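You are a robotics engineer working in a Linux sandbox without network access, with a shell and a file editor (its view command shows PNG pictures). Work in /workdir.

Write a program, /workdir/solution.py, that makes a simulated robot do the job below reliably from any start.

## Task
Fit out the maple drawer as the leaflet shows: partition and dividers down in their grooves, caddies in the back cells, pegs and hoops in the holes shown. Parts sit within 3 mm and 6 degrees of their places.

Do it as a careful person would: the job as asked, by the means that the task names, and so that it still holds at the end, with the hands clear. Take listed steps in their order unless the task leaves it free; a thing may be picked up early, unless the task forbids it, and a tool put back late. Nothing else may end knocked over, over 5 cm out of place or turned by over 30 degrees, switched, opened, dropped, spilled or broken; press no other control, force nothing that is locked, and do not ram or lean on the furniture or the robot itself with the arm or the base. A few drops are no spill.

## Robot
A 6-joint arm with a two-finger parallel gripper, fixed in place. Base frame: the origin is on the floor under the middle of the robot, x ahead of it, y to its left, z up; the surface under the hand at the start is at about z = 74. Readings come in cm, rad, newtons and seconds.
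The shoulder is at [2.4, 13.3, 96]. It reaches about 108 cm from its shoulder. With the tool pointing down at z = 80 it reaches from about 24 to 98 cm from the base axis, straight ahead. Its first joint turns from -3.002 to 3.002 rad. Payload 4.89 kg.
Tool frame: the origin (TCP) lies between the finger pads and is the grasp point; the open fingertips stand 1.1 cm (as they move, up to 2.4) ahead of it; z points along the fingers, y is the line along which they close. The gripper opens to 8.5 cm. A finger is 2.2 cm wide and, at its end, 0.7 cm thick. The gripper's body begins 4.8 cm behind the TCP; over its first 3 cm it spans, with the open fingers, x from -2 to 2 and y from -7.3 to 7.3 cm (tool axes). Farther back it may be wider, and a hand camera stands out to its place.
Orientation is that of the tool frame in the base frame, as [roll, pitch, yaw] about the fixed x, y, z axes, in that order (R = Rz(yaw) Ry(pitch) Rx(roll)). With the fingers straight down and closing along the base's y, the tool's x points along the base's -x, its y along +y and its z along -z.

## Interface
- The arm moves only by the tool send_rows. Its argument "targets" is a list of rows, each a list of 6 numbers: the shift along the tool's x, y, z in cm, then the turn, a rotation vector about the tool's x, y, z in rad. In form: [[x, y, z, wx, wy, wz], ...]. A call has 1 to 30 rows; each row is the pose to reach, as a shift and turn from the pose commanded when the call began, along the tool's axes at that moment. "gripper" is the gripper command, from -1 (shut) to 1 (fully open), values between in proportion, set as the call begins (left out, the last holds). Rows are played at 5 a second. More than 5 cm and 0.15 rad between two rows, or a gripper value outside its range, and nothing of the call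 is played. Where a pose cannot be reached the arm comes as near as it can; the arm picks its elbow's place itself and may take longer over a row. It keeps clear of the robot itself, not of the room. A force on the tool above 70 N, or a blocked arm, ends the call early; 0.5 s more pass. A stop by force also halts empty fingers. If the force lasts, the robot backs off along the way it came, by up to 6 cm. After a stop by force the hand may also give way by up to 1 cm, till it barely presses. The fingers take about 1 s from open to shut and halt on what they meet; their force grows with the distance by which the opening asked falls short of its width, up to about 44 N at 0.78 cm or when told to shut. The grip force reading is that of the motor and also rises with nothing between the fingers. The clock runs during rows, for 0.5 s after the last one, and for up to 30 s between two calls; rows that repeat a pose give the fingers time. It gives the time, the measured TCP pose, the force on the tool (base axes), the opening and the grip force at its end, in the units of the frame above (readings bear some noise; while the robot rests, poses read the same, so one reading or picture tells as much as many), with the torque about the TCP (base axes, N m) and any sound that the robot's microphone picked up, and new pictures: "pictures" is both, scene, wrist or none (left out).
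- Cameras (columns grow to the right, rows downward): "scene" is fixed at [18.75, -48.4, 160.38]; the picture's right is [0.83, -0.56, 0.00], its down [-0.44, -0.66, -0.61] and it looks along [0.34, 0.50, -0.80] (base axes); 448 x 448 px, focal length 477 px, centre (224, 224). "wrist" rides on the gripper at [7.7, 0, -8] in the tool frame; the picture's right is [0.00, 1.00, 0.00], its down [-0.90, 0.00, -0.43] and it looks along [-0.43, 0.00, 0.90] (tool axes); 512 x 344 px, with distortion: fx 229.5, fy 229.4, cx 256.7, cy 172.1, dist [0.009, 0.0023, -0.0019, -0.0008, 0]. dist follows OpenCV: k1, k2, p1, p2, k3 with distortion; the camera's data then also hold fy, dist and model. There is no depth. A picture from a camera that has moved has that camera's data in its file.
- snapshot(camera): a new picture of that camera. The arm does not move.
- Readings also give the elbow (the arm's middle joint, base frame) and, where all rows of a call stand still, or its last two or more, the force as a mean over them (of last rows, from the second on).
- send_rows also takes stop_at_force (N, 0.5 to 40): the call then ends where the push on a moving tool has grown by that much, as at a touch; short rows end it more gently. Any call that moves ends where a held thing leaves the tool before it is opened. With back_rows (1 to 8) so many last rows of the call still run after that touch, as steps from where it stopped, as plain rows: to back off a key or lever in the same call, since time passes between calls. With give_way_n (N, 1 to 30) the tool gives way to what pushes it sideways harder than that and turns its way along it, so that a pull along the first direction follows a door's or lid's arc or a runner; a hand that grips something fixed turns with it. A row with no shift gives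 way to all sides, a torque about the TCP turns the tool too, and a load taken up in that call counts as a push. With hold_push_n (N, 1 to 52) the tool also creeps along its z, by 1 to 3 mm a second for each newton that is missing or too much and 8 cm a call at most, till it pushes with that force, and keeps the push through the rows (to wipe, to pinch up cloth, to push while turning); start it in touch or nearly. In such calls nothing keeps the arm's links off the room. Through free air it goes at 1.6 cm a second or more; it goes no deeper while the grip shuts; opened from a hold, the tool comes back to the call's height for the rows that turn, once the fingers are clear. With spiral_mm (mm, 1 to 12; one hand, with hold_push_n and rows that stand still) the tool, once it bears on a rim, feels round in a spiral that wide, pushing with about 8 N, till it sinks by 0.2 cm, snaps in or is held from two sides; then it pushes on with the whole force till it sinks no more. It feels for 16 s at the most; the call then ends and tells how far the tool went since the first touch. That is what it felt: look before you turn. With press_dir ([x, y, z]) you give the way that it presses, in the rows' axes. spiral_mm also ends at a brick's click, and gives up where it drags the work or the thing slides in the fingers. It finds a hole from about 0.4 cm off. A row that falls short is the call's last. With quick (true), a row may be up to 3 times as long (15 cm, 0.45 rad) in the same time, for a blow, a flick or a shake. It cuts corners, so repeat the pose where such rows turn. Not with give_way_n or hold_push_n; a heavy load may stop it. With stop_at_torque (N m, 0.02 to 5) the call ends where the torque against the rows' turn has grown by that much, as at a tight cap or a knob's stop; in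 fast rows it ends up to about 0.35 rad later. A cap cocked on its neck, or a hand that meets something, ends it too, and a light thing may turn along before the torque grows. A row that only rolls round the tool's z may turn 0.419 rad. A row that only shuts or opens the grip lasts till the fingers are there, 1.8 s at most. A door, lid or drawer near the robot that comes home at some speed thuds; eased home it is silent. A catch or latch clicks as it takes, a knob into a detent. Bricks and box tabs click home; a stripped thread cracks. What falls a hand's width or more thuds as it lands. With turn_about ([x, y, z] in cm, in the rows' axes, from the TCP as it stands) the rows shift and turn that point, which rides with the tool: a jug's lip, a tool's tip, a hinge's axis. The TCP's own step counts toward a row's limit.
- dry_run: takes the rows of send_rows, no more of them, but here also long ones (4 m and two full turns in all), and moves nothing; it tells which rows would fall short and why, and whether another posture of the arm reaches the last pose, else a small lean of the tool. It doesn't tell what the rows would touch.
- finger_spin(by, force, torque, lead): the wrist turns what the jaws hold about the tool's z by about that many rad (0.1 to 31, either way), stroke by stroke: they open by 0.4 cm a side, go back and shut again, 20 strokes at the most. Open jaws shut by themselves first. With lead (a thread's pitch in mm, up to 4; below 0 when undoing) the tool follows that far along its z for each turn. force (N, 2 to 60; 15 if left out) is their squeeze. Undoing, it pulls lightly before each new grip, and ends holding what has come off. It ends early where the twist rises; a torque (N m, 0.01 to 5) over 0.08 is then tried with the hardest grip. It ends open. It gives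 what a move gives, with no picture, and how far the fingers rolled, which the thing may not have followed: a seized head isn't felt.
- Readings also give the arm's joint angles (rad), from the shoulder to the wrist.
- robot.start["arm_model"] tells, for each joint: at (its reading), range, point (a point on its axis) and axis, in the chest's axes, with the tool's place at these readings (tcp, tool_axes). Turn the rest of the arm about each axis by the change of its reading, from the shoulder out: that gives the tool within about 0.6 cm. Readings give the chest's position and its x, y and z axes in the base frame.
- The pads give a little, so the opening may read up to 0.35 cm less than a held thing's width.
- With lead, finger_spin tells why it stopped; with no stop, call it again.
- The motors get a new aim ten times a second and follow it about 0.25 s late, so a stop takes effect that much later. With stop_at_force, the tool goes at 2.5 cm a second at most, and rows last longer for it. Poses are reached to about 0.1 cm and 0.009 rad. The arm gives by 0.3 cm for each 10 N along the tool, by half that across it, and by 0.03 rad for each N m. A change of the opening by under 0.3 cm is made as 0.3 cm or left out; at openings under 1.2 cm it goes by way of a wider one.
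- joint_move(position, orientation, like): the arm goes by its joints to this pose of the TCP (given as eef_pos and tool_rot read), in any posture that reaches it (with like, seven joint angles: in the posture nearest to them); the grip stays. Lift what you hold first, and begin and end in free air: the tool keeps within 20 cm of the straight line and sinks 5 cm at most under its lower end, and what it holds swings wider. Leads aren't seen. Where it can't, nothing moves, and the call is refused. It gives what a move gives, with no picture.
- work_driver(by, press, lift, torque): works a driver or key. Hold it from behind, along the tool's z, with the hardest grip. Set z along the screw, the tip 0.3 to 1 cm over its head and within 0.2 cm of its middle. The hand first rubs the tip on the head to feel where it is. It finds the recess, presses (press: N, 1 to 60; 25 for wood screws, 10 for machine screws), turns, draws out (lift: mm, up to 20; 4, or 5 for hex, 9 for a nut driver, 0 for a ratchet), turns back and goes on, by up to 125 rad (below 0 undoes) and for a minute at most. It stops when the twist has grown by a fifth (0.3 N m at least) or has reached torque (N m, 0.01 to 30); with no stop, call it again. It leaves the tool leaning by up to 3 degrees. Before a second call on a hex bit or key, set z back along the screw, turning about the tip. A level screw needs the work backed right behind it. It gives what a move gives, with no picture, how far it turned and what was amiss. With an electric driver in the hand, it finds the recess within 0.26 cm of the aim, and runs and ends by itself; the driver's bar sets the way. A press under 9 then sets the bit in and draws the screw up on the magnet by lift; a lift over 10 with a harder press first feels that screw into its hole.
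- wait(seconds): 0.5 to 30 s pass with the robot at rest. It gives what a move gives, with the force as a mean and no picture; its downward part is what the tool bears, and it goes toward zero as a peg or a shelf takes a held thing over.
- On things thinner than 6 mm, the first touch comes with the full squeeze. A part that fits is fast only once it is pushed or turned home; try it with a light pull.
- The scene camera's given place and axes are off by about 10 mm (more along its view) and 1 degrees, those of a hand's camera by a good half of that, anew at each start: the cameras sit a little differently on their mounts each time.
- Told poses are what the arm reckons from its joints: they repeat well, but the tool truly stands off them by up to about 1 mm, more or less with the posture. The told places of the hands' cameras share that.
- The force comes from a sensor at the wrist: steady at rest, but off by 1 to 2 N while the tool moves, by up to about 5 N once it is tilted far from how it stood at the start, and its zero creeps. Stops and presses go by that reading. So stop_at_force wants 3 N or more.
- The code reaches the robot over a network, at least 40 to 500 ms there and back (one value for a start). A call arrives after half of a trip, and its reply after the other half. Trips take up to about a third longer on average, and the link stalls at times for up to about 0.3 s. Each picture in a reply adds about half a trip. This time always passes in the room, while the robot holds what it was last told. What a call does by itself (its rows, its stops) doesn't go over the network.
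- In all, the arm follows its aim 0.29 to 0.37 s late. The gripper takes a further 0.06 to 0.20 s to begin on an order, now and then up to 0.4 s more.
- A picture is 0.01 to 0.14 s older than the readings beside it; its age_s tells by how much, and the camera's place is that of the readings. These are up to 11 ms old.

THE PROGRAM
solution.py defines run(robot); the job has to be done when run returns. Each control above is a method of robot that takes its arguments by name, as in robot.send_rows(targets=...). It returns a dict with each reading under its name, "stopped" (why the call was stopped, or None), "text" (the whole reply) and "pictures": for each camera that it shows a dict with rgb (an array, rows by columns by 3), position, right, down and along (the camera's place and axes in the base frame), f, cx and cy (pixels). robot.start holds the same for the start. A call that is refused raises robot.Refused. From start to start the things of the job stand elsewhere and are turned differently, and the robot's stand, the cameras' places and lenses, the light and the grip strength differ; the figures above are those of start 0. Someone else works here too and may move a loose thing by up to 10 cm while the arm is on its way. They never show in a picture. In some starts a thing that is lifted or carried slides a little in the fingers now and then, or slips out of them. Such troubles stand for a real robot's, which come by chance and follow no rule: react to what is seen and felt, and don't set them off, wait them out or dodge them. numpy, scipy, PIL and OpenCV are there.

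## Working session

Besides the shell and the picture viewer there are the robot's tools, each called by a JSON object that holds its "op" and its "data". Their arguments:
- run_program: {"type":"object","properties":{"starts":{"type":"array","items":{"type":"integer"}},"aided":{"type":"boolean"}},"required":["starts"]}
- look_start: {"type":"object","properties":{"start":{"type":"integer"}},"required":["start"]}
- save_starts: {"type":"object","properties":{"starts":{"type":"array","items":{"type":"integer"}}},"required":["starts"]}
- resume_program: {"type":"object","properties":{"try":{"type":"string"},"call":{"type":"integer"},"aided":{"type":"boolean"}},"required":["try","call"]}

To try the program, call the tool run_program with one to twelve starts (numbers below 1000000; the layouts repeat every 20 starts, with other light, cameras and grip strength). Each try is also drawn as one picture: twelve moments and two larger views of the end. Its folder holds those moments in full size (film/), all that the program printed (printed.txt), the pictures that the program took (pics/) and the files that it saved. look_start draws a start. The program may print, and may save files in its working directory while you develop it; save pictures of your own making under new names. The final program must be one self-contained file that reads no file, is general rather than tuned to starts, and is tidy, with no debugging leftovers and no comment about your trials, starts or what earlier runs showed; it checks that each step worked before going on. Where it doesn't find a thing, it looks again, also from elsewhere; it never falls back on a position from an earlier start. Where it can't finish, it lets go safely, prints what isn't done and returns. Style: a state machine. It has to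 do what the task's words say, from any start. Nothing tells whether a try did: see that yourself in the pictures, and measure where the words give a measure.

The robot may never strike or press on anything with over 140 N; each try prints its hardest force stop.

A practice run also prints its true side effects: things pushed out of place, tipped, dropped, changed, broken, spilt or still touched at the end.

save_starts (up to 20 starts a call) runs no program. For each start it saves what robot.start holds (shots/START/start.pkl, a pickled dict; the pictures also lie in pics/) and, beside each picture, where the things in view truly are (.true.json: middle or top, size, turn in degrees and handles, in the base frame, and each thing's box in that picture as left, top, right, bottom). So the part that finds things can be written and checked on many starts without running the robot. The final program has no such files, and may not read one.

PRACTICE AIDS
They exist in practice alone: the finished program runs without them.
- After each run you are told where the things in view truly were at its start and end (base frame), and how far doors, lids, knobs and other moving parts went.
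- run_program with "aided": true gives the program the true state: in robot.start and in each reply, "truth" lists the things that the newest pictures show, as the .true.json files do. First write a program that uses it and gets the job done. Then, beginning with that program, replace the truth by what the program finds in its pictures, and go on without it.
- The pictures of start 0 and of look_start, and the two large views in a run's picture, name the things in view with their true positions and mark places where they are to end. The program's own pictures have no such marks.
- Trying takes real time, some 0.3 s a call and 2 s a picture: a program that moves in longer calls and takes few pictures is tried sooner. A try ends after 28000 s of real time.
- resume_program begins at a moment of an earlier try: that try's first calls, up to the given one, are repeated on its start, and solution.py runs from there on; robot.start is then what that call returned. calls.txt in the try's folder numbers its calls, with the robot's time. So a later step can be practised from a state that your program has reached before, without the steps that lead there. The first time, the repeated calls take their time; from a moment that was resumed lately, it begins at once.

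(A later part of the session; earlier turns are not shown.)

```bash
cd /workdir; cat src/f_search.py
```

```text
# ------------------------------------------------------------------------------ finding things

TABLE_COLOUR = (0, 0, 0), (0.05, 0.045, 0.3)
STEEL = (0.14, 0.18, 0.5), (0.06, 0.04, 0.3)
QUARTER_TURNS = [turn(np.pi / 2 * np.array(steps)) for steps in
                 ((0, 0, 0), (1, 0, 0), (-1, 0, 0), (0, 1, 0), (0, -1, 0), (2, 0, 0))]
HALF_TURNS = [np.eye(3)] + [turn(np.pi * axis) for axis in np.eye(3)[::-1]]


class Clues:
    """What one picture holds beyond the known things: how far it sees, and where its other edges are."""

    def __init__(self, view, things):
        self.view, self.camera = view, view.camera
        screen, eye = sum((shape.solid.placed(pose) for shape, pose in things), Solid()), view.camera.p
        pixels = np.stack(np.meshgrid(*[np.arange(1.5, side, 4) for side in view.size]), -1)
        depth = 100 * screen.first_hit(eye, eye + 100 * view.rays(pixels).reshape(-1, 3))
        self.depth = cv2.resize(depth.reshape(pixels.shape[:2]), view.size, interpolation=cv2.INTER_NEAREST) * view.free
        known = np.zeros_like(view.free)
        for shape, pose in things:
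            _, pixels, normals = seen_outline(view, shape, pose, screen)
            for step in range(-4, 5):
                known[self.cells(pixels + step * normals[:, ::-1] * [1, -1])] = 1
        fresh = view.free > cv2.dilate(known, np.ones((3, 3), np.uint8))
        self.edge_gaps = np.array([self.gaps_to_edges(slant, fresh) for slant in np.arange(8) * np.pi / 8])

    def cells(self, pixels):
        columns, rows = np.moveaxis(np.clip(pixels + 0.5, 0, self.view.size - 1).astype(np.int32), -1, 0)
        return rows, columns

    def gaps_to_edges(self, slant, fresh):
        """Each pixel's distance, in quarter pixels, to an edge that runs at this angle."""
        normal = np.float32([-np.sin(slant), np.cos(slant)])
        crossing, strength = edge_strength(self.view, self.view.slopes, *normal)
        sides = [cv2.warpAffine(crossing, np.c_[np.eye(2), side * normal], self.view.size) for side in (-1, 1)]
        strength = strength * fresh * (crossing >= np.maximum(*sides))
        gaps = [cv2.distanceTransform(np.uint8(strength < least), cv2.DIST_L2, 3) + extra
                for least, extra in ((0.03, 0), (0.012, 1))]
        return np.uint8(np.minimum(4 * np.minimum(*gaps), 255))

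    def locate(self, points):
        """The pixels of points, their depths, and whether they would be seen."""
        local = (points - np.float32(self.camera.p)) @ np.float32(self.camera.R)
        depth = np.maximum(local[..., 2], 1)
        pixels = self.view.distort(local[..., :2] / depth[..., None]) * np.float32(self.view.focal)
        cells = self.cells(pixels + np.float32(self.view.centre))
        return local, cells, (depth > 3) & (depth < self.depth[cells] + 0.3)

    def colour_votes(self, likeness, points):
        _, cells, seen = self.locate(points)
        return likeness[cells] * seen

    def edge_votes(self, points, directions, slack):
        local, cells, seen = self.locate(points)
        way = directions @ np.float32(self.camera.R)
        way = way[..., :2] * local[..., 2:] - local[..., :2] * way[..., 2:]
        sector = np.int32(np.arctan2(way[..., 1], way[..., 0]) * (8 / np.pi) + 8.5) % 8
        reach = 4 * (1.2 + slack * self.view.focal[0] / np.maximum(local[..., 2], 3))
        return (np.maximum(1 - self.edge_gaps[(sector, *cells)] / reach, 0) - 0.3) * seen


def likeness(view, colour, pixels=None):
    """Per pixel, from -1 to 1: how like it is to a colour, given as mean and spread beside the table's."""
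    mean, spread = np.float32(colour)
    colours = view.colours if pixels is None else sample(view.colours, pixels)
    return np.clip(1.3 - (((colours - view.lens.green - mean) / spread) ** 2).sum(-1) / 5, -1, 1)


def colour_share(views, kind, pose, screen):
    """From -1 to 1: how well the pictures have a kind's colour where a thing of that kind would be."""
    points, votes = pose(kind.shape.probes[0]), []
    for view in views:
        pixels = view.project(points)
        seen = view.shows(pixels) & (screen.first_hit(view.camera.p, points) >= 1)
        votes += list(likeness(view, kind.colour, pixels[seen & (view.camera.local(points)[:, 2] > 3)]))
    return sum(votes) / max(len(votes), 1)


def pin_votes(views, pose, screen):
    """For and against a peg's steel pin being where this pose has it: a vote from each picture that should show it."""
    screen, pin, votes = screen + PEG.solid.placed(pose), pose([0, 0, -7.15]), 0.0
    patch = list(itertools.product(np.linspace(-0.4, 0.4, 5), repeat=2))
    for view in views:
        front = pin + 0.55 * unit(view.camera.p - pin)
        pixels = view.project(front + patch @ view.camera.R.T[:2])
        clear = view.shows(pixels).all() and screen.first_hit(view.camera.p, front[None])[0] >= 1
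        if clear and 3 < view.camera.local(pin)[2] < 45:
            votes += likeness(view, STEEL, pixels).max()
    return votes


def reversed_peg(views, pose, screen):
    """Whether the pictures show a peg's pin at the end where this pose has its head."""
    return pin_votes(views, pose @ PEG.turned(HALF_TURNS[2]), screen) > max(pin_votes(views, pose, screen), 0) + 0.9


class Search:
    """Looks for things of one kind in several pictures, by scoring and improving many guessed poses."""

    def __init__(self, clues, kind, fallen=False):
        self.clues, self.kind, self.shape, self.fallen = clues, kind, kind.shape, fallen
        likes = [np.float16(likeness(clue.view, kind.colour)) for clue in clues]
        self.news = [np.where((clue.depth < 100) & (like > 0), 0.5 * like, like) for clue, like in zip(clues, likes)]
        inner, edge, self.directions = map(np.float32, self.shape.probes)
        self.inner, self.edge = inner - np.float32(self.shape.pivot), edge - np.float32(self.shape.pivot)

    def scores(self, pivots, axes, slack):
        total = np.zeros(len(pivots))
        for batch in np.array_split(np.arange(len(pivots)), 1 + len(pivots) // 3000):
            back, place = np.float32(axes[batch]).transpose(0, 2, 1), np.float32(pivots[batch, None])
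            inner, edge, directions = self.inner @ back + place, self.edge @ back + place, self.directions @ back
            total[batch] = np.minimum(edge[..., 2].min(1) - TABLE_Z + slack, 0)
            for clue, colour in zip(self.clues, self.news):
                votes = clue.colour_votes(colour, inner)
                near = votes.any(1)
                total[batch[near]] += (votes[near].mean(1, dtype=float)
                                       + 2 * clue.edge_votes(edge[near], directions[near], slack).mean(1))
        return total

    def guesses(self, cloud, count):
        """Poses that put the shape on those points of the cloud where the pictures agree on its colour."""
        votes = sum(clue.colour_votes(colour, cloud) for clue, colour in zip(self.clues, self.news))
        chance = np.clip(np.float64(votes) - 0.5, 1e-3, 2) ** 2
        seeds = cloud[RANDOM.choice(len(cloud), count, p=chance / chance.sum())]
        stances = np.array(QUARTER_TURNS if self.fallen else [axes for axes, _ in self.kind.stances])
        stance = RANDOM.integers(len(stances), size=count)
        tilts = RANDOM.normal(size=(count, 3)) * RANDOM.choice([0.03, 0.2, 0.6], (count, 1)) * self.fallen
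        axes = (Rotation.from_rotvec(RANDOM.uniform(-np.pi, np.pi, (count, 1)) * UP)
                * Rotation.from_rotvec(tilts)).as_matrix() @ stances[stance]
        pivots = seeds - np.einsum("nij,nj->ni", axes, RANDOM.choice(self.inner, count))
        if not self.fallen:
            pivots[:, 2] = np.array([TABLE_Z + rise + self.shape.lying(turned)(self.shape.pivot)[2]
                                      for turned, rise in self.kind.stances])[stance]
        return pivots, axes

    def improved(self, pivots, axes, slack, brood=12):
        """Each pose, or the best of some slightly different ones."""
        steps = RANDOM.normal(size=(len(pivots), brood, 6)) * slack * (np.arange(brood) / brood)[:, None]
        steps[..., 3:] /= self.shape.radii if self.fallen else max(self.shape.size) / 3
        steps *= 1 if self.fallen else [1, 1, 0, 0, 0, 1]
        turns = Rotation.from_rotvec(steps[..., 3:].reshape(-1, 3)).as_matrix().reshape(-1, brood, 3, 3)
        pivots, axes = pivots[:, None] + steps[..., :3], axes[:, None] @ turns if self.fallen else turns @ axes[:, None]
        scores = self.scores(pivots.reshape(-1, 3), axes.reshape(-1, 3, 3), slack).reshape(-1, brood)
        best = np.arange(len(scores)), scores.argmax(1)
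        return pivots[best], axes[best], scores[best]

    def distinct(self, pivots, axes, scores, count):
        """The best poses that differ from each other."""
        spans, kept = axes.transpose(0, 2, 1) * self.shape.size[:, None] / 2, []
        for index in np.argsort(-scores)[:20 * count]:
            swings = np.minimum(norm(spans[kept] - spans[index]), norm(spans[kept] + spans[index])).max(1)
            if len(kept) < count and np.maximum(norm(pivots[kept] - pivots[index]), swings).min(initial=99) > 1.4:
                kept.append(index)
        return pivots[kept], axes[kept]

    def candidates(self, cloud):
        pivots, axes = self.guesses(np.float32(cloud), 30000 if self.fallen else 14000)
        pivots, axes = self.distinct(pivots, axes, self.scores(pivots, axes, 1.3), 200)
        for slack, count in ((1.3, 150), (1.0, 100), (0.7, 60), (0.5, 30), (0.3, 20), (0.2, 12)):
            for _ in range(4 if self.fallen else 2):
                pivots, axes, scores = self.improved(pivots, axes, slack)
            pivots, axes = self.distinct(pivots, axes, scores, count)
        return [Frame(pivot - turned @ self.shape.pivot, turned) for pivot, turned in zip(pivots, axes)]


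class Table:
    """The green table top, as a grid of points."""

    def __init__(self, views):
        self.points = np.stack(np.meshgrid(np.arange(0.0, 140), np.arange(-90.0, 90), [TABLE_Z]), -1)[:, :, 0]
        votes = 0
        for view in views:
            pixels = view.project(self.points)
            votes = votes + likeness(view, TABLE_COLOUR, pixels) * view.shows(pixels)
        self.top = ndimage.binary_opening(votes > 0.7, np.ones((4, 4)))
        self.low, self.high = self.points[self.top, :2].min(0), self.points[self.top, :2].max(0)

    def holds(self, points, margin=3):
        """Whether points are over the table; the margin allows for parts of it that glare or are hidden."""
        return ((points[..., :2] > self.low - margin) & (points[..., :2] < self.high + margin)).all(-1)

    def cloud(self, around, reach):
        """Random points in the space just over the table and within reach; only those near a point if given."""
        low, high = self.low, self.high
        if around is not None:
            low, high = around[:2] - 20, around[:2] + 20
        points = RANDOM.uniform((*low, TABLE_Z + 0.3), (*high, TABLE_Z + 10), (100000, 3))
        inside = self.holds(points) & (norm(points[:, :2]) < reach)
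        return points[inside] if inside.any() else points

    def add(self, things):
        """Count as top what these things hide of it. What is left out then is its edge and things of no concern."""
        skin = np.concatenate([pose(shape.skin)[:, :2] for shape, pose in things])
        hidden = cKDTree(skin).query(self.points[..., :2])[0] < 4
        self.top = ndimage.binary_closing(self.top | hidden, iterations=3) & self.holds(self.points, 0)

    def room(self, points):
        """How far the top reaches around each point."""
        return sample(np.float32(ndimage.distance_transform_edt(self.top)), points[:, :2] - self.points[0, 0, :2])
```

```bash
cd /workdir; cat src/g_world.py
```

```text
# ------------------------------------------------------------------------------ the parts and their places

Grip = collections.namedtuple("Grip", "tool width cost")
Slot = collections.namedtuple("Slot", "kind pose name")
X, Y, Z = np.eye(3)
BOTH_WAYS = [Frame(), level(0, 0, 0, np.pi)]
WIRE = 0.6


def grips(point, closing, width, depths, swings, shifts=(0.0,), approach=-Z, cost=0.0):
    """Tool poses in a part's frame: the fingertips pass the point by a depth, swung about the closing line."""
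    found = []
    for depth, swing, shift, side in itertools.product(depths, mirrored(*swings) + [0], shifts, (1, -1)):
        y, z = side * closing, turn(swing * closing) @ approach
        x = cross(y, z)
        place = point + shift * cross(y, approach) + (depth - tip_reach(width)) * z
        found.append(Grip(Frame(place, np.c_[x, y, z]), width,
                          cost + abs(swing) + 1.5 * (depths[0] - depth) + 0.3 * abs(shift - shifts[0])))
    return found


def board_grips(thickness, shift):
    return grips([0, 0, -1.0], Y, thickness, (1.4, 0.5), (0.35, 0.7), (shift, -2.2, 2.2, -6.8, 6.8))


def board_rescues(shape):
    """Grips for a fallen board: across its height from either face, and by its faces at any edge."""
    (length, thickness, height), found = np.round(shape.size, 1), []
    shifts = [0, *mirrored(2.2, 6.8, length / 2 - 2)]
    for side in (-1, 1):
        found += grips(shape.middle + side * (0.4 - thickness / 2) * -Y, Z, height, (0.25, 0.05, -0.15, -0.35),
                       (0.2, 0.35, 0.5), shifts, -side * Y, 1.0)
        found += grips(shape.middle + side * (height / 2 - 1) * Z, Y, thickness, (1.4, 0.5), (0.35, 0.7, 1.0),
                       shifts, -side * Z, 1.0)
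        found += grips(shape.middle + side * (length / 2 - 1) * X, Y, thickness, (1.4,), (0.35, 0.7),
                       mirrored(1.2), -side * X, 1.0)
    return found


def hoop_grips(rolls):
    return [grip for roll in rolls for grip in grips([0, 0, 0], turn(roll * X) @ Y, 1.43, (1.35, 0.6), (0.3, 0.6),
                                                     approach=turn(roll * X) @ -Z, cost=abs(roll))]


def body_grips(point, closing, width, depths, approaches, shifts=(0.0,)):
    return [grip for approach in approaches
            for grip in grips(point, closing, width, depths, (0.25, 0.5), shifts, approach, 1.0)]


class Kind:
    """A sort of thing.

    colour: its mean and spread beside the table's; rise: how high over the table it rests as supplied;
    holds: grips for putting it in; rescues: further grips for a fallen one; turns: the ways round it fits;
    lies: the ways it can be laid down; entry: how far over its goal it meets its place;
    play: the yaw that its place allows; wobble: its roll in the fingers.
    """

    def __init__(self, shape, colour, rise=0.0, holds=(), rescues=(), turns=BOTH_WAYS, lies=QUARTER_TURNS[1:3],
                 entry=6.1, play=0.0035, wobble=0.001):
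        self.shape, self.colour, self.turns, self.lies = shape, colour, turns, lies
        self.entry, self.play, self.wobble = entry, play, wobble
        self.stances = [(np.eye(3), rise)] + [(QUARTER_TURNS[3], 0.06)] * (shape is PEG)
        self.grips = sorted(holds, key=lambda grip: grip.cost)
        self.all_grips = sorted([*holds, *rescues], key=lambda grip: grip.cost)
        self.sames = turns if shape is PEG else [Frame()]

    def squared(self, pose):
        """A round thing that leans is taken to be turned about its own z so that its y is level."""
        if self.shape is not PEG or abs(pose.R[2, 2]) > 0.99:
            return pose
        return pose @ level(0, 0, 0, np.arctan2(-pose.R[2, 1], -pose.R[2, 0]))

    def rested(self, pose):
        """The nearest pose in which the thing rests."""
        pose = self.squared(pose)
        axes, rise = max(self.stances, key=lambda stance: stance[0][2] @ pose.R[2])
        x, y, _ = pose(self.shape.middle)
        return level(x, y, TABLE_Z + rise, Frame(R=pose.R @ axes.T).yaw) @ self.shape.lying(axes)


PARTITIONS = Kind(PARTITION, ((0.43, -0.16, -0.7), (0.07, 0.12, 0.45)), 0.8, board_grips(1.2, 0),
                  board_rescues(PARTITION), [Frame()])
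LONGS = Kind(LONG_DIVIDER, ((0.36, -0.16, -0.1), (0.08, 0.09, 0.45)), 0.8, board_grips(0.8, 0),
             board_rescues(LONG_DIVIDER))
CROSSES = Kind(CROSS_DIVIDER, ((0.58, -0.31, -0.42), (0.08, 0.11, 0.4)), 0.8, board_grips(0.8, 1.3),
               board_rescues(CROSS_DIVIDER))
CADDIES = Kind(CADDY, ((0.14, 0.1, -0.6), (0.055, 0.06, 0.55)), 0.0,
               grips([0, 0, -0.9], Y, 1.2, (1.1, 0.5), (0.3, 0.6, 0.85))
               + grips([0, 0, -0.9], X, 3.4, (0.9, 0.5), (0.3, 0.6, 0.85), cost=2.0),
               body_grips([0, 0, -0.9], Y, 1.2, (0.9, 0), (X, -X))
               + body_grips([0, 0, -1.9], X, 4.7, (1.0, 0.5), (Y, -Y))
               + body_grips([0, 0, -5.5], X, 5.26, (0.5, -0.7), (Z, Y, -Y))
               + body_grips([0, 0, -5.5], Y, 7.26, (0.3, -0.6), (Z, X, -X))
               + [grip for side in (-1, 1) for point, closing, width, approach, shifts in (
                   ([0, 3.5 * side, -5.5], X, 5.26, Y, [0]), ([0, 3.5 * side, -5.5], Z, 3.8, Y, [0]),
                   ([2.5 * side, 0, -5.5], Z, 3.8, X, mirrored(1.9)))
                  for grip in body_grips(point, closing, width, (1.5, 0.7), [-side * approach], shifts)],
               lies=QUARTER_TURNS[:5], play=0.02)
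HOOPS = Kind(HOOP, ((0.19, 0.1, -0.43), (0.045, 0.055, 0.33)), 0.6,
             hoop_grips((0, -0.3, 0.3, -0.6, 0.6, -0.9, 0.9))
             + [grip for side in (-1, 1) for grip in grips([6.45 * side, 0, -2.6], X, WIRE, (0.7, 0.3, 0.05, -0.2),
                                                           (0.4, 0.7, 0.85, 0.95, 1.05, 1.15), cost=3.0)],
             hoop_grips(mirrored(1.2, 1.57, 1.9, 2.3, 2.7, 3.1))
             + [grip for side, z in itertools.product((-6.45, 6.45), (-3, -5.4))
                for grip in body_grips([side, 0, z], X, WIRE, (1.0, 0.5), (Y, -Y))]
             + [grip for x in (-4.2, 4.2) for grip in body_grips([x, 0, 0], Z, WIRE, (1.0, 0.5), (Y, -Y))],
             entry=0.9, play=0.007, wobble=0.01)
PEGS = Kind(PEG, ((0.44, -0.17, -0.62), (0.08, 0.1, 0.35)), 0.0,
            grips([0, 0, -1.3], Y, 1.97, (0.8,), (0.25, 0.5))
            + grips([0, 0, -2.0], Y, 1.97, (0.6, 0.35, 0.15), (0.5, 0.8, 0.95, 1.1, 1.25), cost=0.5)
            + grips([0, 0, -1.0], Y, 1.97, (0.5, 0.2), (0.25, 0.5), cost=2.5),
            body_grips([0, 0, -3.5], Y, 1.97, (0.8, 0.45), [X], (0, *mirrored(1.5, 2.7)))
            + body_grips([0, 0, -5.5], Y, 1.97, (0.8,), [Z])
            + [grip for skew, roll in itertools.product((0, *mirrored(0.11, 0.22)), (0, 0.13))
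               for grip in grips(PEG.middle, turn(roll * Z) @ turn(skew * X) @ Z, 7.25, (0.7, 0.45), (),
                                 (0, *mirrored(0.3, 0.6)), turn(roll * Z) @ X, 3.0 + 5 * abs(skew))],
            [level(0, 0, 0, yaw) for yaw in np.arange(24) * np.pi / 12], QUARTER_TURNS[::3], entry=0.9, play=1.0)
FIXTURES = [Kind(LEAFLET, ((0.19, 0.06, 0.3), (0.06, 0.06, 0.28))),
            Kind(HOOP_BOARD, ((0.23, -0.14, 0.38), (0.04, 0.05, 0.2)))]
BOARDS = [PARTITIONS, LONGS, CROSSES]

# The leaflet's steps in their order, in the drawer's frame.
SLOTS = ([Slot(PARTITIONS, level(0, 9.645, 5.0), "partition")]
         + [Slot(LONGS, level(0, y, 4.6), "long divider") for y in (16.5, 22.905)]
         + [Slot(CROSSES, level(x, 19.73, 4.6, np.pi / 2), "cross divider") for x in (4.4, -4.4)]
         + [Slot(CADDIES, level(8.65, y, 6.4, np.pi / 2), "caddy") for y in (13.17, 19.7, 26.17)]
         + [Slot(HOOPS, level(x, 0, 7.25, np.pi / 2), "hoop") for x in (10, 6, 2)]
         + [Slot(PEGS, level(x, y, 6.6), "peg") for x in (-2, -10) for y in (6.45, -2.15)])
# Flat tops of the drawer's walls.
RIMS = [level(0, -9.7, RIM), level(0, 29.8, RIM), level(13.26, 10, RIM, np.pi / 2)]
STOCK = collections.Counter(FIXTURES + [slot.kind for slot in SLOTS])


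class Part:
    """A thing that has been found. One that lies askew keeps its pictures, as one alone does not place it."""

    def __init__(self, kind, pose, views=()):
        self.kind, self.shape, self.pose, self.views, self.slot = kind, kind.shape, pose, list(views), None

    @property
    def askew(self):
        return bool(self.views)

    @property
    def middle(self):
        return self.pose(self.shape.middle)


# ------------------------------------------------------------------------------ what is known of the table

SEEN = 0.48
# The least edge support and colour share for a thing to be worth another look, and to count as found.
# The second pair is for fallen things, whose faces may be lit differently.
LIKELY, PLAIN = [(0.36, 0.5), (0.55, -0.3)], [(SEEN, 0.05), (0.66, -0.25)]
RESTING = np.array([0.5, 0.5, 0.03, 0.003, 0.003, 0.1])
ASKEW = np.array([0.5, 0.5, 0.5, 0.1, 0.1, 0.1])
SEATED = np.array([0.2, 0.06, 0.1, 0.002, 0.002, 0.003])
# Ways a part can slip in the fingers: how much less likely that is than a slide downward, its spread along the
# tool's x and z and about its y, and the shifts, slides and swings to start from.
SLIPS = [(0.03, (0.1, 0.02, 0.003), (-0.6, -0.3, 0.3, 0.6), [0], [0]),
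         (0.0, (0.005, 0.15, 0.003), [0], np.arange(0.3, 2.5, 0.2), [0]),
         (0.08, (0.3, 0.4, 0.05), [0], np.arange(-0.5, 2.1, 0.5), np.arange(-0.4, 0.41, 0.1))]


def along(axes, spread):
    """A spread of shifts and turns, given along other axes."""
    return np.sqrt(np.reshape(spread, (2, 3)) ** 2 @ axes ** 2).ravel()


def nearest(poses, pose):
    """The one of the poses that is most like a given one."""
    return max(poses, key=lambda other: np.sum(other.R * pose.R) - 0.1 * norm(other.p - pose.p))


def solid_of(things):
    return sum((shape.solid.placed(pose) for shape, pose in things), Solid())


class Obstacles:
    """The table and the things on it."""

    def __init__(self, things, floor=TABLE_Z):
        self.solid, self.floor = solid_of(things), floor
        self.skin = np.concatenate([pose(shape.skin) for shape, pose in things] + [np.zeros((1, 3))])

    def gap(self, shape, pose):
        """About how far a shape at this pose stays from everything."""
        points, skin = pose(shape.skin), pose.local(self.skin)
        skin = skin[(np.abs(skin - shape.middle) < shape.size / 2 + 1.5).all(1)]
        low = points[points[:, 2] < TABLE_Z + 11]
        near = self.solid.near(pose(shape.middle), norm(shape.size) / 2)
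        return min(shape.solid.distance(skin).min(initial=9), near.distance(low).min(initial=9),
                   points[:, 2].min() - self.floor)

    @staticmethod
    def cells(points):
        return tuple(np.clip(points[:, :2] + 100.5, 0, 259).astype(int).T)

    def heights(self):
        heights = np.full((260, 260), TABLE_Z, np.float32)
        np.maximum.at(heights, self.cells(self.skin), self.skin[:, 2])
        return ndimage.maximum_filter(heights, 5)

    def rise(self, points):
        """How far these points have to go up to be over everything."""
        return (self.heights[self.cells(points)] - points[:, 2]).max()


class World:
    """The things found so far.

    lost: places where missing things may be, the latest last; berths: where the boards and hoops stood at first.
    Since a part was last put down, failures: the places and widths of the grips tried on fallen parts;
    blocked: the poses that the tool did not get to for something in its way, or has pushed from.
    """

    def __init__(self):
        self.lens, self.drawer, self.table, self.rack = Lens(), None, None, None
        self.parts, self.lost, self.berths, self.failures, self.blocked = [], [], [], [], []

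    def things(self, without=None):
        things = [(DRAWER, self.drawer), (RACK, self.rack)]
        things += [(part.shape, part.pose) for part in self.parts if part is not without]
        return [(shape, pose) for shape, pose in things if pose]

    def screen(self, without=None):
        return solid_of(self.things(without))

    def missing(self, kind):
        return STOCK[kind] - sum(part.kind is kind for part in self.parts)

    def empty_slots(self):
        return [slot for slot in SLOTS if all(part.slot is not slot for part in self.parts)]

    def next_slot(self, part):
        return part.slot or next(slot for slot in self.empty_slots() if slot.kind is part.kind)

    def in_drawer(self, part):
        return (np.abs(self.drawer.local(part.middle) - DRAWER.middle) < DRAWER.size / 2)[:2].all()

    def without(self, parts):
        other = copy.copy(self)
        other.parts = [part for part in self.parts if part not in parts]
        return other

    def goals(self, slot):
        return [self.drawer @ slot.pose @ way for way in slot.kind.turns]

    def seated(self, pose, slot):
        """Whether a pose is that of a slot."""
        goal = nearest(self.goals(slot), pose)
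        if slot.kind is PEGS:
            return norm(pose(PEG.middle) - goal(PEG.middle)) < 0.55 and pose.R[2, 2] > 0.996
        return norm(pose.p - goal.p) < 0.35 and norm(goal.step_to(pose)[3:]) < 0.08

    def seat(self, part, slot):
        part.slot, part.pose, part.views = slot, nearest(self.goals(slot), part.pose), []

    def forget(self, part):
        self.parts.remove(part)
        self.suspect(part.middle)

    def suspect(self, point):
        self.lost = [other for other in self.lost if norm((other - point)[:2]) > 8] + [point]

    def track_drawer(self, views):
        """Follow the drawer, and the parts in it; False if the pictures show that it is not where it was."""
        screen = solid_of(self.things()[1:])
        pose = fit_edges(views, DRAWER, self.drawer, [0.5, 0.5, 0, 0, 0, 0.03], (6, 3, 2), screen)
        matches = [match_holes(view, pose, 0.25) for view in views]
        hits, by_holes = edge_hits(views, DRAWER, pose, screen), sum(len(match.holes) for match in matches) >= 8
        log("   drawer edges", self.drawer.step_to(pose)[[0, 1, 5]] * [1, 1, 1000], "sup %.2f n %d" % (edge_support(views, DRAWER, pose, screen), len(hits)), [len(m.holes) for m in matches], pose.step_to(fit_holes(matches, pose))[[0, 1, 5]] * [1, 1, 1000] if by_holes else "")  #dev
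        if len(hits) > 40 and hits.mean() < (0.4 if by_holes or len(views) == 1 else 0.62):
            return False
        if by_holes or len(hits) > 40:
            self.move_drawer(fit_holes(matches, pose) if by_holes else pose)
        return True

    def move_drawer(self, pose):
        for part in self.parts:
            if part.slot:
                part.pose = pose @ self.drawer.inverse() @ part.pose
        self.drawer = pose

    def find_drawer(self, views):
        pose = best_drawer(views, [pose for view in views for pose, _ in grid_guesses(view)])
        if pose:
            self.move_drawer(pose)
        return bool(pose) and self.track_drawer(views)

    def track(self, part, views, earlier=(), least=0.42):
        """Follow a part in new pictures, with the help of earlier ones; False if they show that it has gone."""
        screen = self.screen(part)
        spread = ASKEW if part.askew else along(part.pose.R, RESTING)
        both = [*(part.views or earlier), *views]
        pose = fit_edges(both, part.shape, part.pose, spread, (7, 4, 2), screen)
        hits, colour = edge_hits(views, part.shape, pose, screen), colour_share(views, part.kind, pose, screen)
        log("   track", nm(part), "sup %.2f col %.2f n %d" % (hits.sum() / max(len(hits), 1), colour, len(hits)), "step", pose.p - part.pose.p, "%.3f" % norm(part.pose.step_to(pose)[3:]), "err", terr(part, pose))  #dev
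        if len(hits) < 35:
            return True
        if part.kind is PEGS: log("     pin", "%.1f %.1f" % (pin_votes(both, pose, screen), pin_votes(both, pose @ PEG.turned(HALF_TURNS[2]), screen)))  #dev
        if hits.mean() < least - 0.1 * (colour > 0.5) or part.kind is PEGS and reversed_peg(both, pose, screen):
            return False
        part.pose = part.kind.squared(pose)
        if part.askew:
            part.views = (part.views + views)[-6:]
            self.brought_to_rest(part)
        return True

    def fit_seated(self, part, slot, views):
        return fit_edges(views, part.shape, nearest(self.goals(slot), part.pose), SEATED, (5, 3, 2), self.screen(part))

    def sits(self, part, slot, views):
        """Whether the pictures show a part in a slot. Several of them also tell whether it is all the way down."""
        screen, pose = self.screen(part), self.fit_seated(part, slot, views)
        support, colour = edge_support(views, part.shape, pose, screen), colour_share(views, part.kind, pose, screen)
        log("   sits", nm(part), "sup %.2f col %.2f" % (support, colour), (self.drawer @ slot.pose).local(pose.p))  #dev
        if len(views) > 1:
            other = fit_edges(views, part.shape, pose.raised(0.5), ASKEW, (5, 3, 2), screen)
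            log("     or", "sup %.2f" % edge_support(views, part.shape, other, screen), pose.step_to(other))  #dev
            if not self.seated(other, slot) and edge_support(views, part.shape, other, screen) > support + 0.15:
                return False
        if part.kind is PEGS and reversed_peg(views, pose, screen):
            return False
        if part.kind in (HOOPS, PEGS):
            return support > 0.33 and support + 0.2 * colour > 0.42
        return support > (0.62 if len(views) == 1 and part.kind in BOARDS else 0.33) and colour > -0.85

    def in_sight(self, part, views):
        return len(edge_hits(views, part.shape, part.pose, self.screen(part))) > 60

    def confirm(self, part, views):
        if not self.in_sight(part, views):
            return True
        return self.sits(part, part.slot, views) if part.slot else self.track(part, views)

    def update(self, views, around=None, lenient=False):
        """Check what the pictures should show and look for what is missing; only around a point if one is given.

        Fallen things are looked for only near where they went missing, since other things may look like them.
        """
        if not self.track_drawer(views):
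            self.find_drawer(views)
        near = [part for part in self.parts
                if around is None or part.shape.solid.distance(part.pose.local(around))[0] < 20]
        for part in [part for part in near if not self.confirm(part, views)]:
            self.forget(part)
        for kind in (3 if around is None else 2) * list(STOCK):
            if self.missing(kind):
                self.find(kind, views, around, False)
            self.find_rack()
        for point, kind in itertools.product(self.lost[-2:] if around is None else [around], STOCK):
            if self.missing(kind) and kind not in FIXTURES and self.lost:
                self.find(kind, views, point, True, lenient)
        for slot in self.empty_slots():
            part = Part(slot.kind, self.goals(slot)[0])
            if self.missing(slot.kind) and self.in_sight(part, views) and self.sits(part, slot, views):
                self.seat(part, slot)
                self.parts.append(part)

    def find_rack(self):
        """The rack is told by the five boards that stand in it."""
        boards = [part for part in self.parts if part.kind in BOARDS and not part.slot]
        if not self.rack and len(boards) == 5:
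            yaw = np.angle(np.sum([np.exp(2j * part.pose.yaw) for part in boards])) / 2
            self.rack = level(*np.mean([part.middle[:2] for part in boards], 0), TABLE_Z, yaw)
            self.berths += [(part.shape, self.rack @ level(0, 4.2 * round(self.rack.local(part.middle)[1] / 4.2), 0.8))
                            for part in boards]

    def supported(self, part):
        """Whether a part is over the table and rests on it or on other things."""
        return self.table.holds(part.middle) and abs(Obstacles(self.things()).gap(part.shape, part.pose)) < 0.9

    def find(self, kind, views, around, askew, lenient=False):
        """Add the missing things of a kind that the pictures show, the plainest first; if lenient, likely ones too."""
        search = Search([Clues(view, self.things()) for view in views], kind, askew)
        cloud = self.table.cloud(around, np.inf if kind in FIXTURES else 112)
        poses = search.candidates(cloud)
        poses += [self.goals(slot)[0] for slot in self.empty_slots() if askew and slot.kind is kind]
        found = list(filter(None, (self.polished(search, views, pose) for pose in poses)))
        while found and self.missing(kind):
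            screen = self.screen()
            found = [part for part in found if np.mean(screen.distance(part.pose(kind.shape.probes[0])) < 0) < 0.15
                     and (kind in FIXTURES or self.supported(part))]
            merits = np.reshape([(edge_support(views, kind.shape, part.pose, screen),
                                  colour_share(views, kind, part.pose, screen)) for part in found], (-1, 2))
            log("  find", nm(Part(kind, None)), askew, *["%.2f,%.2f/%.1f" % (*m, norm(terr(p, p.pose))) + "*" * int(p.askew) for m, p in sorted(zip(merits, found), key=lambda e: -e[0] @ [1, .4])[:4]])  #dev
            likely, plain = (merits @ [1, 0.4] * (merits[:, None] > least[:1 + askew]).all(2).any(1)
                             for least in (LIKELY, LIKELY if lenient else PLAIN))
            if not plain.any():
                if askew and likely.any():
                    self.suspect(found[likely.argmax()].middle)
                return
            part = found.pop(plain.argmax())
            slots = [slot for slot in self.empty_slots() if slot.kind is kind and self.seated(part.pose, slot)]
            if slots:
                self.seat(part, slots[0])
            self.parts.append(part)

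    def polished(self, search, views, pose):
        """A guess as a part, fitted to the edges and turned the right way round."""
        kind, shape, screen = search.kind, search.shape, self.screen()

        def fitted(start, spread, reaches=(3, 2)):
            return fit_edges(views, shape, start, spread, reaches, screen)

        def evidence(other):
            return (edge_hits(views, shape, other, screen) - 0.4).sum() + 2 * other.R[2, 2]

        pose = fitted(pose, ASKEW if search.fallen else along(pose.R, RESTING))
        if edge_support(views, shape, pose, screen) < 0.7 * SEEN:
            return None
        pose = max((fitted(pose @ shape.turned(axes), ASKEW) for axes in HALF_TURNS),
                   key=lambda other: evidence(other) + (kind is PEGS and 20 * pin_votes(views, other, screen)))
        for _ in range(3 * search.fallen):
            steps = RANDOM.normal(size=(4, 6)) * np.r_[0.4, 0.4, 0.4, 0.7 / shape.radii]
            starts = [(pose @ shape.turned(turn(step[3:]))).shifted(step[:3]) for step in steps]
            pose = max([pose] + [fitted(start, 2 * ASKEW, (7, 4, 3, 2)) for start in starts], key=evidence)
        part = self.brought_to_rest(Part(kind, kind.squared(pose), views))
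        unexpected = part.askew and not search.fallen and kind not in FIXTURES
        return None if unexpected and edge_support(views, shape, pose, screen) < 0.62 else part

    def brought_to_rest(self, part):
        """Take a part that seems askew to rest as usual, if its pictures bear that out nearly as well."""
        screen, pose = self.screen(part), part.kind.rested(part.pose)
        pose = fit_edges(part.views, part.shape, pose, along(pose.R, RESTING), (3, 2), screen)
        loose, resting = (edge_support(part.views, part.shape, other, screen) for other in (part.pose, pose))
        if resting > loose - 0.1:
            part.pose, part.views = pose, []
        return part

    def track_swivel(self, part, view):
        """Follow a hoop that may have turned about the wire or the sleeve that the fingers hold."""
        pads, screen = part.pose.local(view.tool(2 * Z)), self.screen(part)
        line, axis, _ = min(HOOP.rods, key=lambda rod: norm(rod[0] - pads).min())
        swivel, spread = 0.05 * np.r_[cross(line[0], axis), axis], [0.1] * 3 + [0.01] * 3

        def fitted(sag):
            pose = fit_edges([view], HOOP, part.pose @ hinged(line[0], sag * axis), spread, (5, 3, 2), screen, swivel)
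            return (edge_hits([view], HOOP, pose, screen) - 0.25).sum() - 8 * abs(sag), pose

        merit, pose = max(map(fitted, np.arange(-20, 21) * 0.06), key=lambda fit: fit[0])
        log("   swivel", part.pose.step_to(pose)[3:], "%.0f" % merit, "err", terr(part, pose))  #dev
        if merit > 5:
            part.pose = pose

    def track_held(self, part, view, loose):
        """Follow a part in the fingers, where it may have slid, and swung too if it is loose; False if not seen."""
        if loose and part.kind is HOOPS:
            self.track_swivel(part, view)
        hold, screen = view.tool.inverse() @ part.pose, self.screen(part)

        def fitted(shift, slide, swing, slack):
            start = (view.tool.nudged([shift, 0, 0, 0, swing, 0]) @ hold).raised(-slide)
            spread = along(hold.R, [slack[0], 0.15, slack[1], part.kind.wobble, slack[2], part.kind.wobble])
            pose = fit_edges([view], part.shape, start, spread, (5, 3, 2), screen)
            crosswise = edge_hits([view], part.shape, pose, screen, 0.7)
            merit = edge_support([view], part.shape, pose, screen) + (crosswise.sum() + 0.8) / (len(crosswise) + 2)
            return merit / 2, pose

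        best = firm = fitted(0, 0, 0, (0.15, 0.15, 0.03) if loose else (0.02, 0.02, 0.003))
        notes = [best]  #dev
        for doubt, slack, *starts in SLIPS[:2 + loose]:
            merit, pose = max((fitted(*start, slack) for start in itertools.product(*starts)), key=lambda fit: fit[0])
            notes.append((merit, pose))  #dev
            merit -= doubt + np.clip(0.16 * norm(pose(part.shape.foot) - firm[1](part.shape.foot)), 0.085, 0.24)
            if merit > best[0]:
                best = merit, pose
        log("   held", nm(part), *["%s%.2f %s" % ("*" * (p is best[1]), s, ((view.tool.inverse() @ p @ hold.inverse()).step_to(Frame()) * [-1, -1, -1, -1000, -1000, -1000])[[0, 1, 2, 4]]) for s, p in notes], "err", terr(part, best[1]))  #dev
        self.notes = notes  #dev
        if best[0] > 0.27:
            part.pose = best[1]
        return best[0] > 0.27
```

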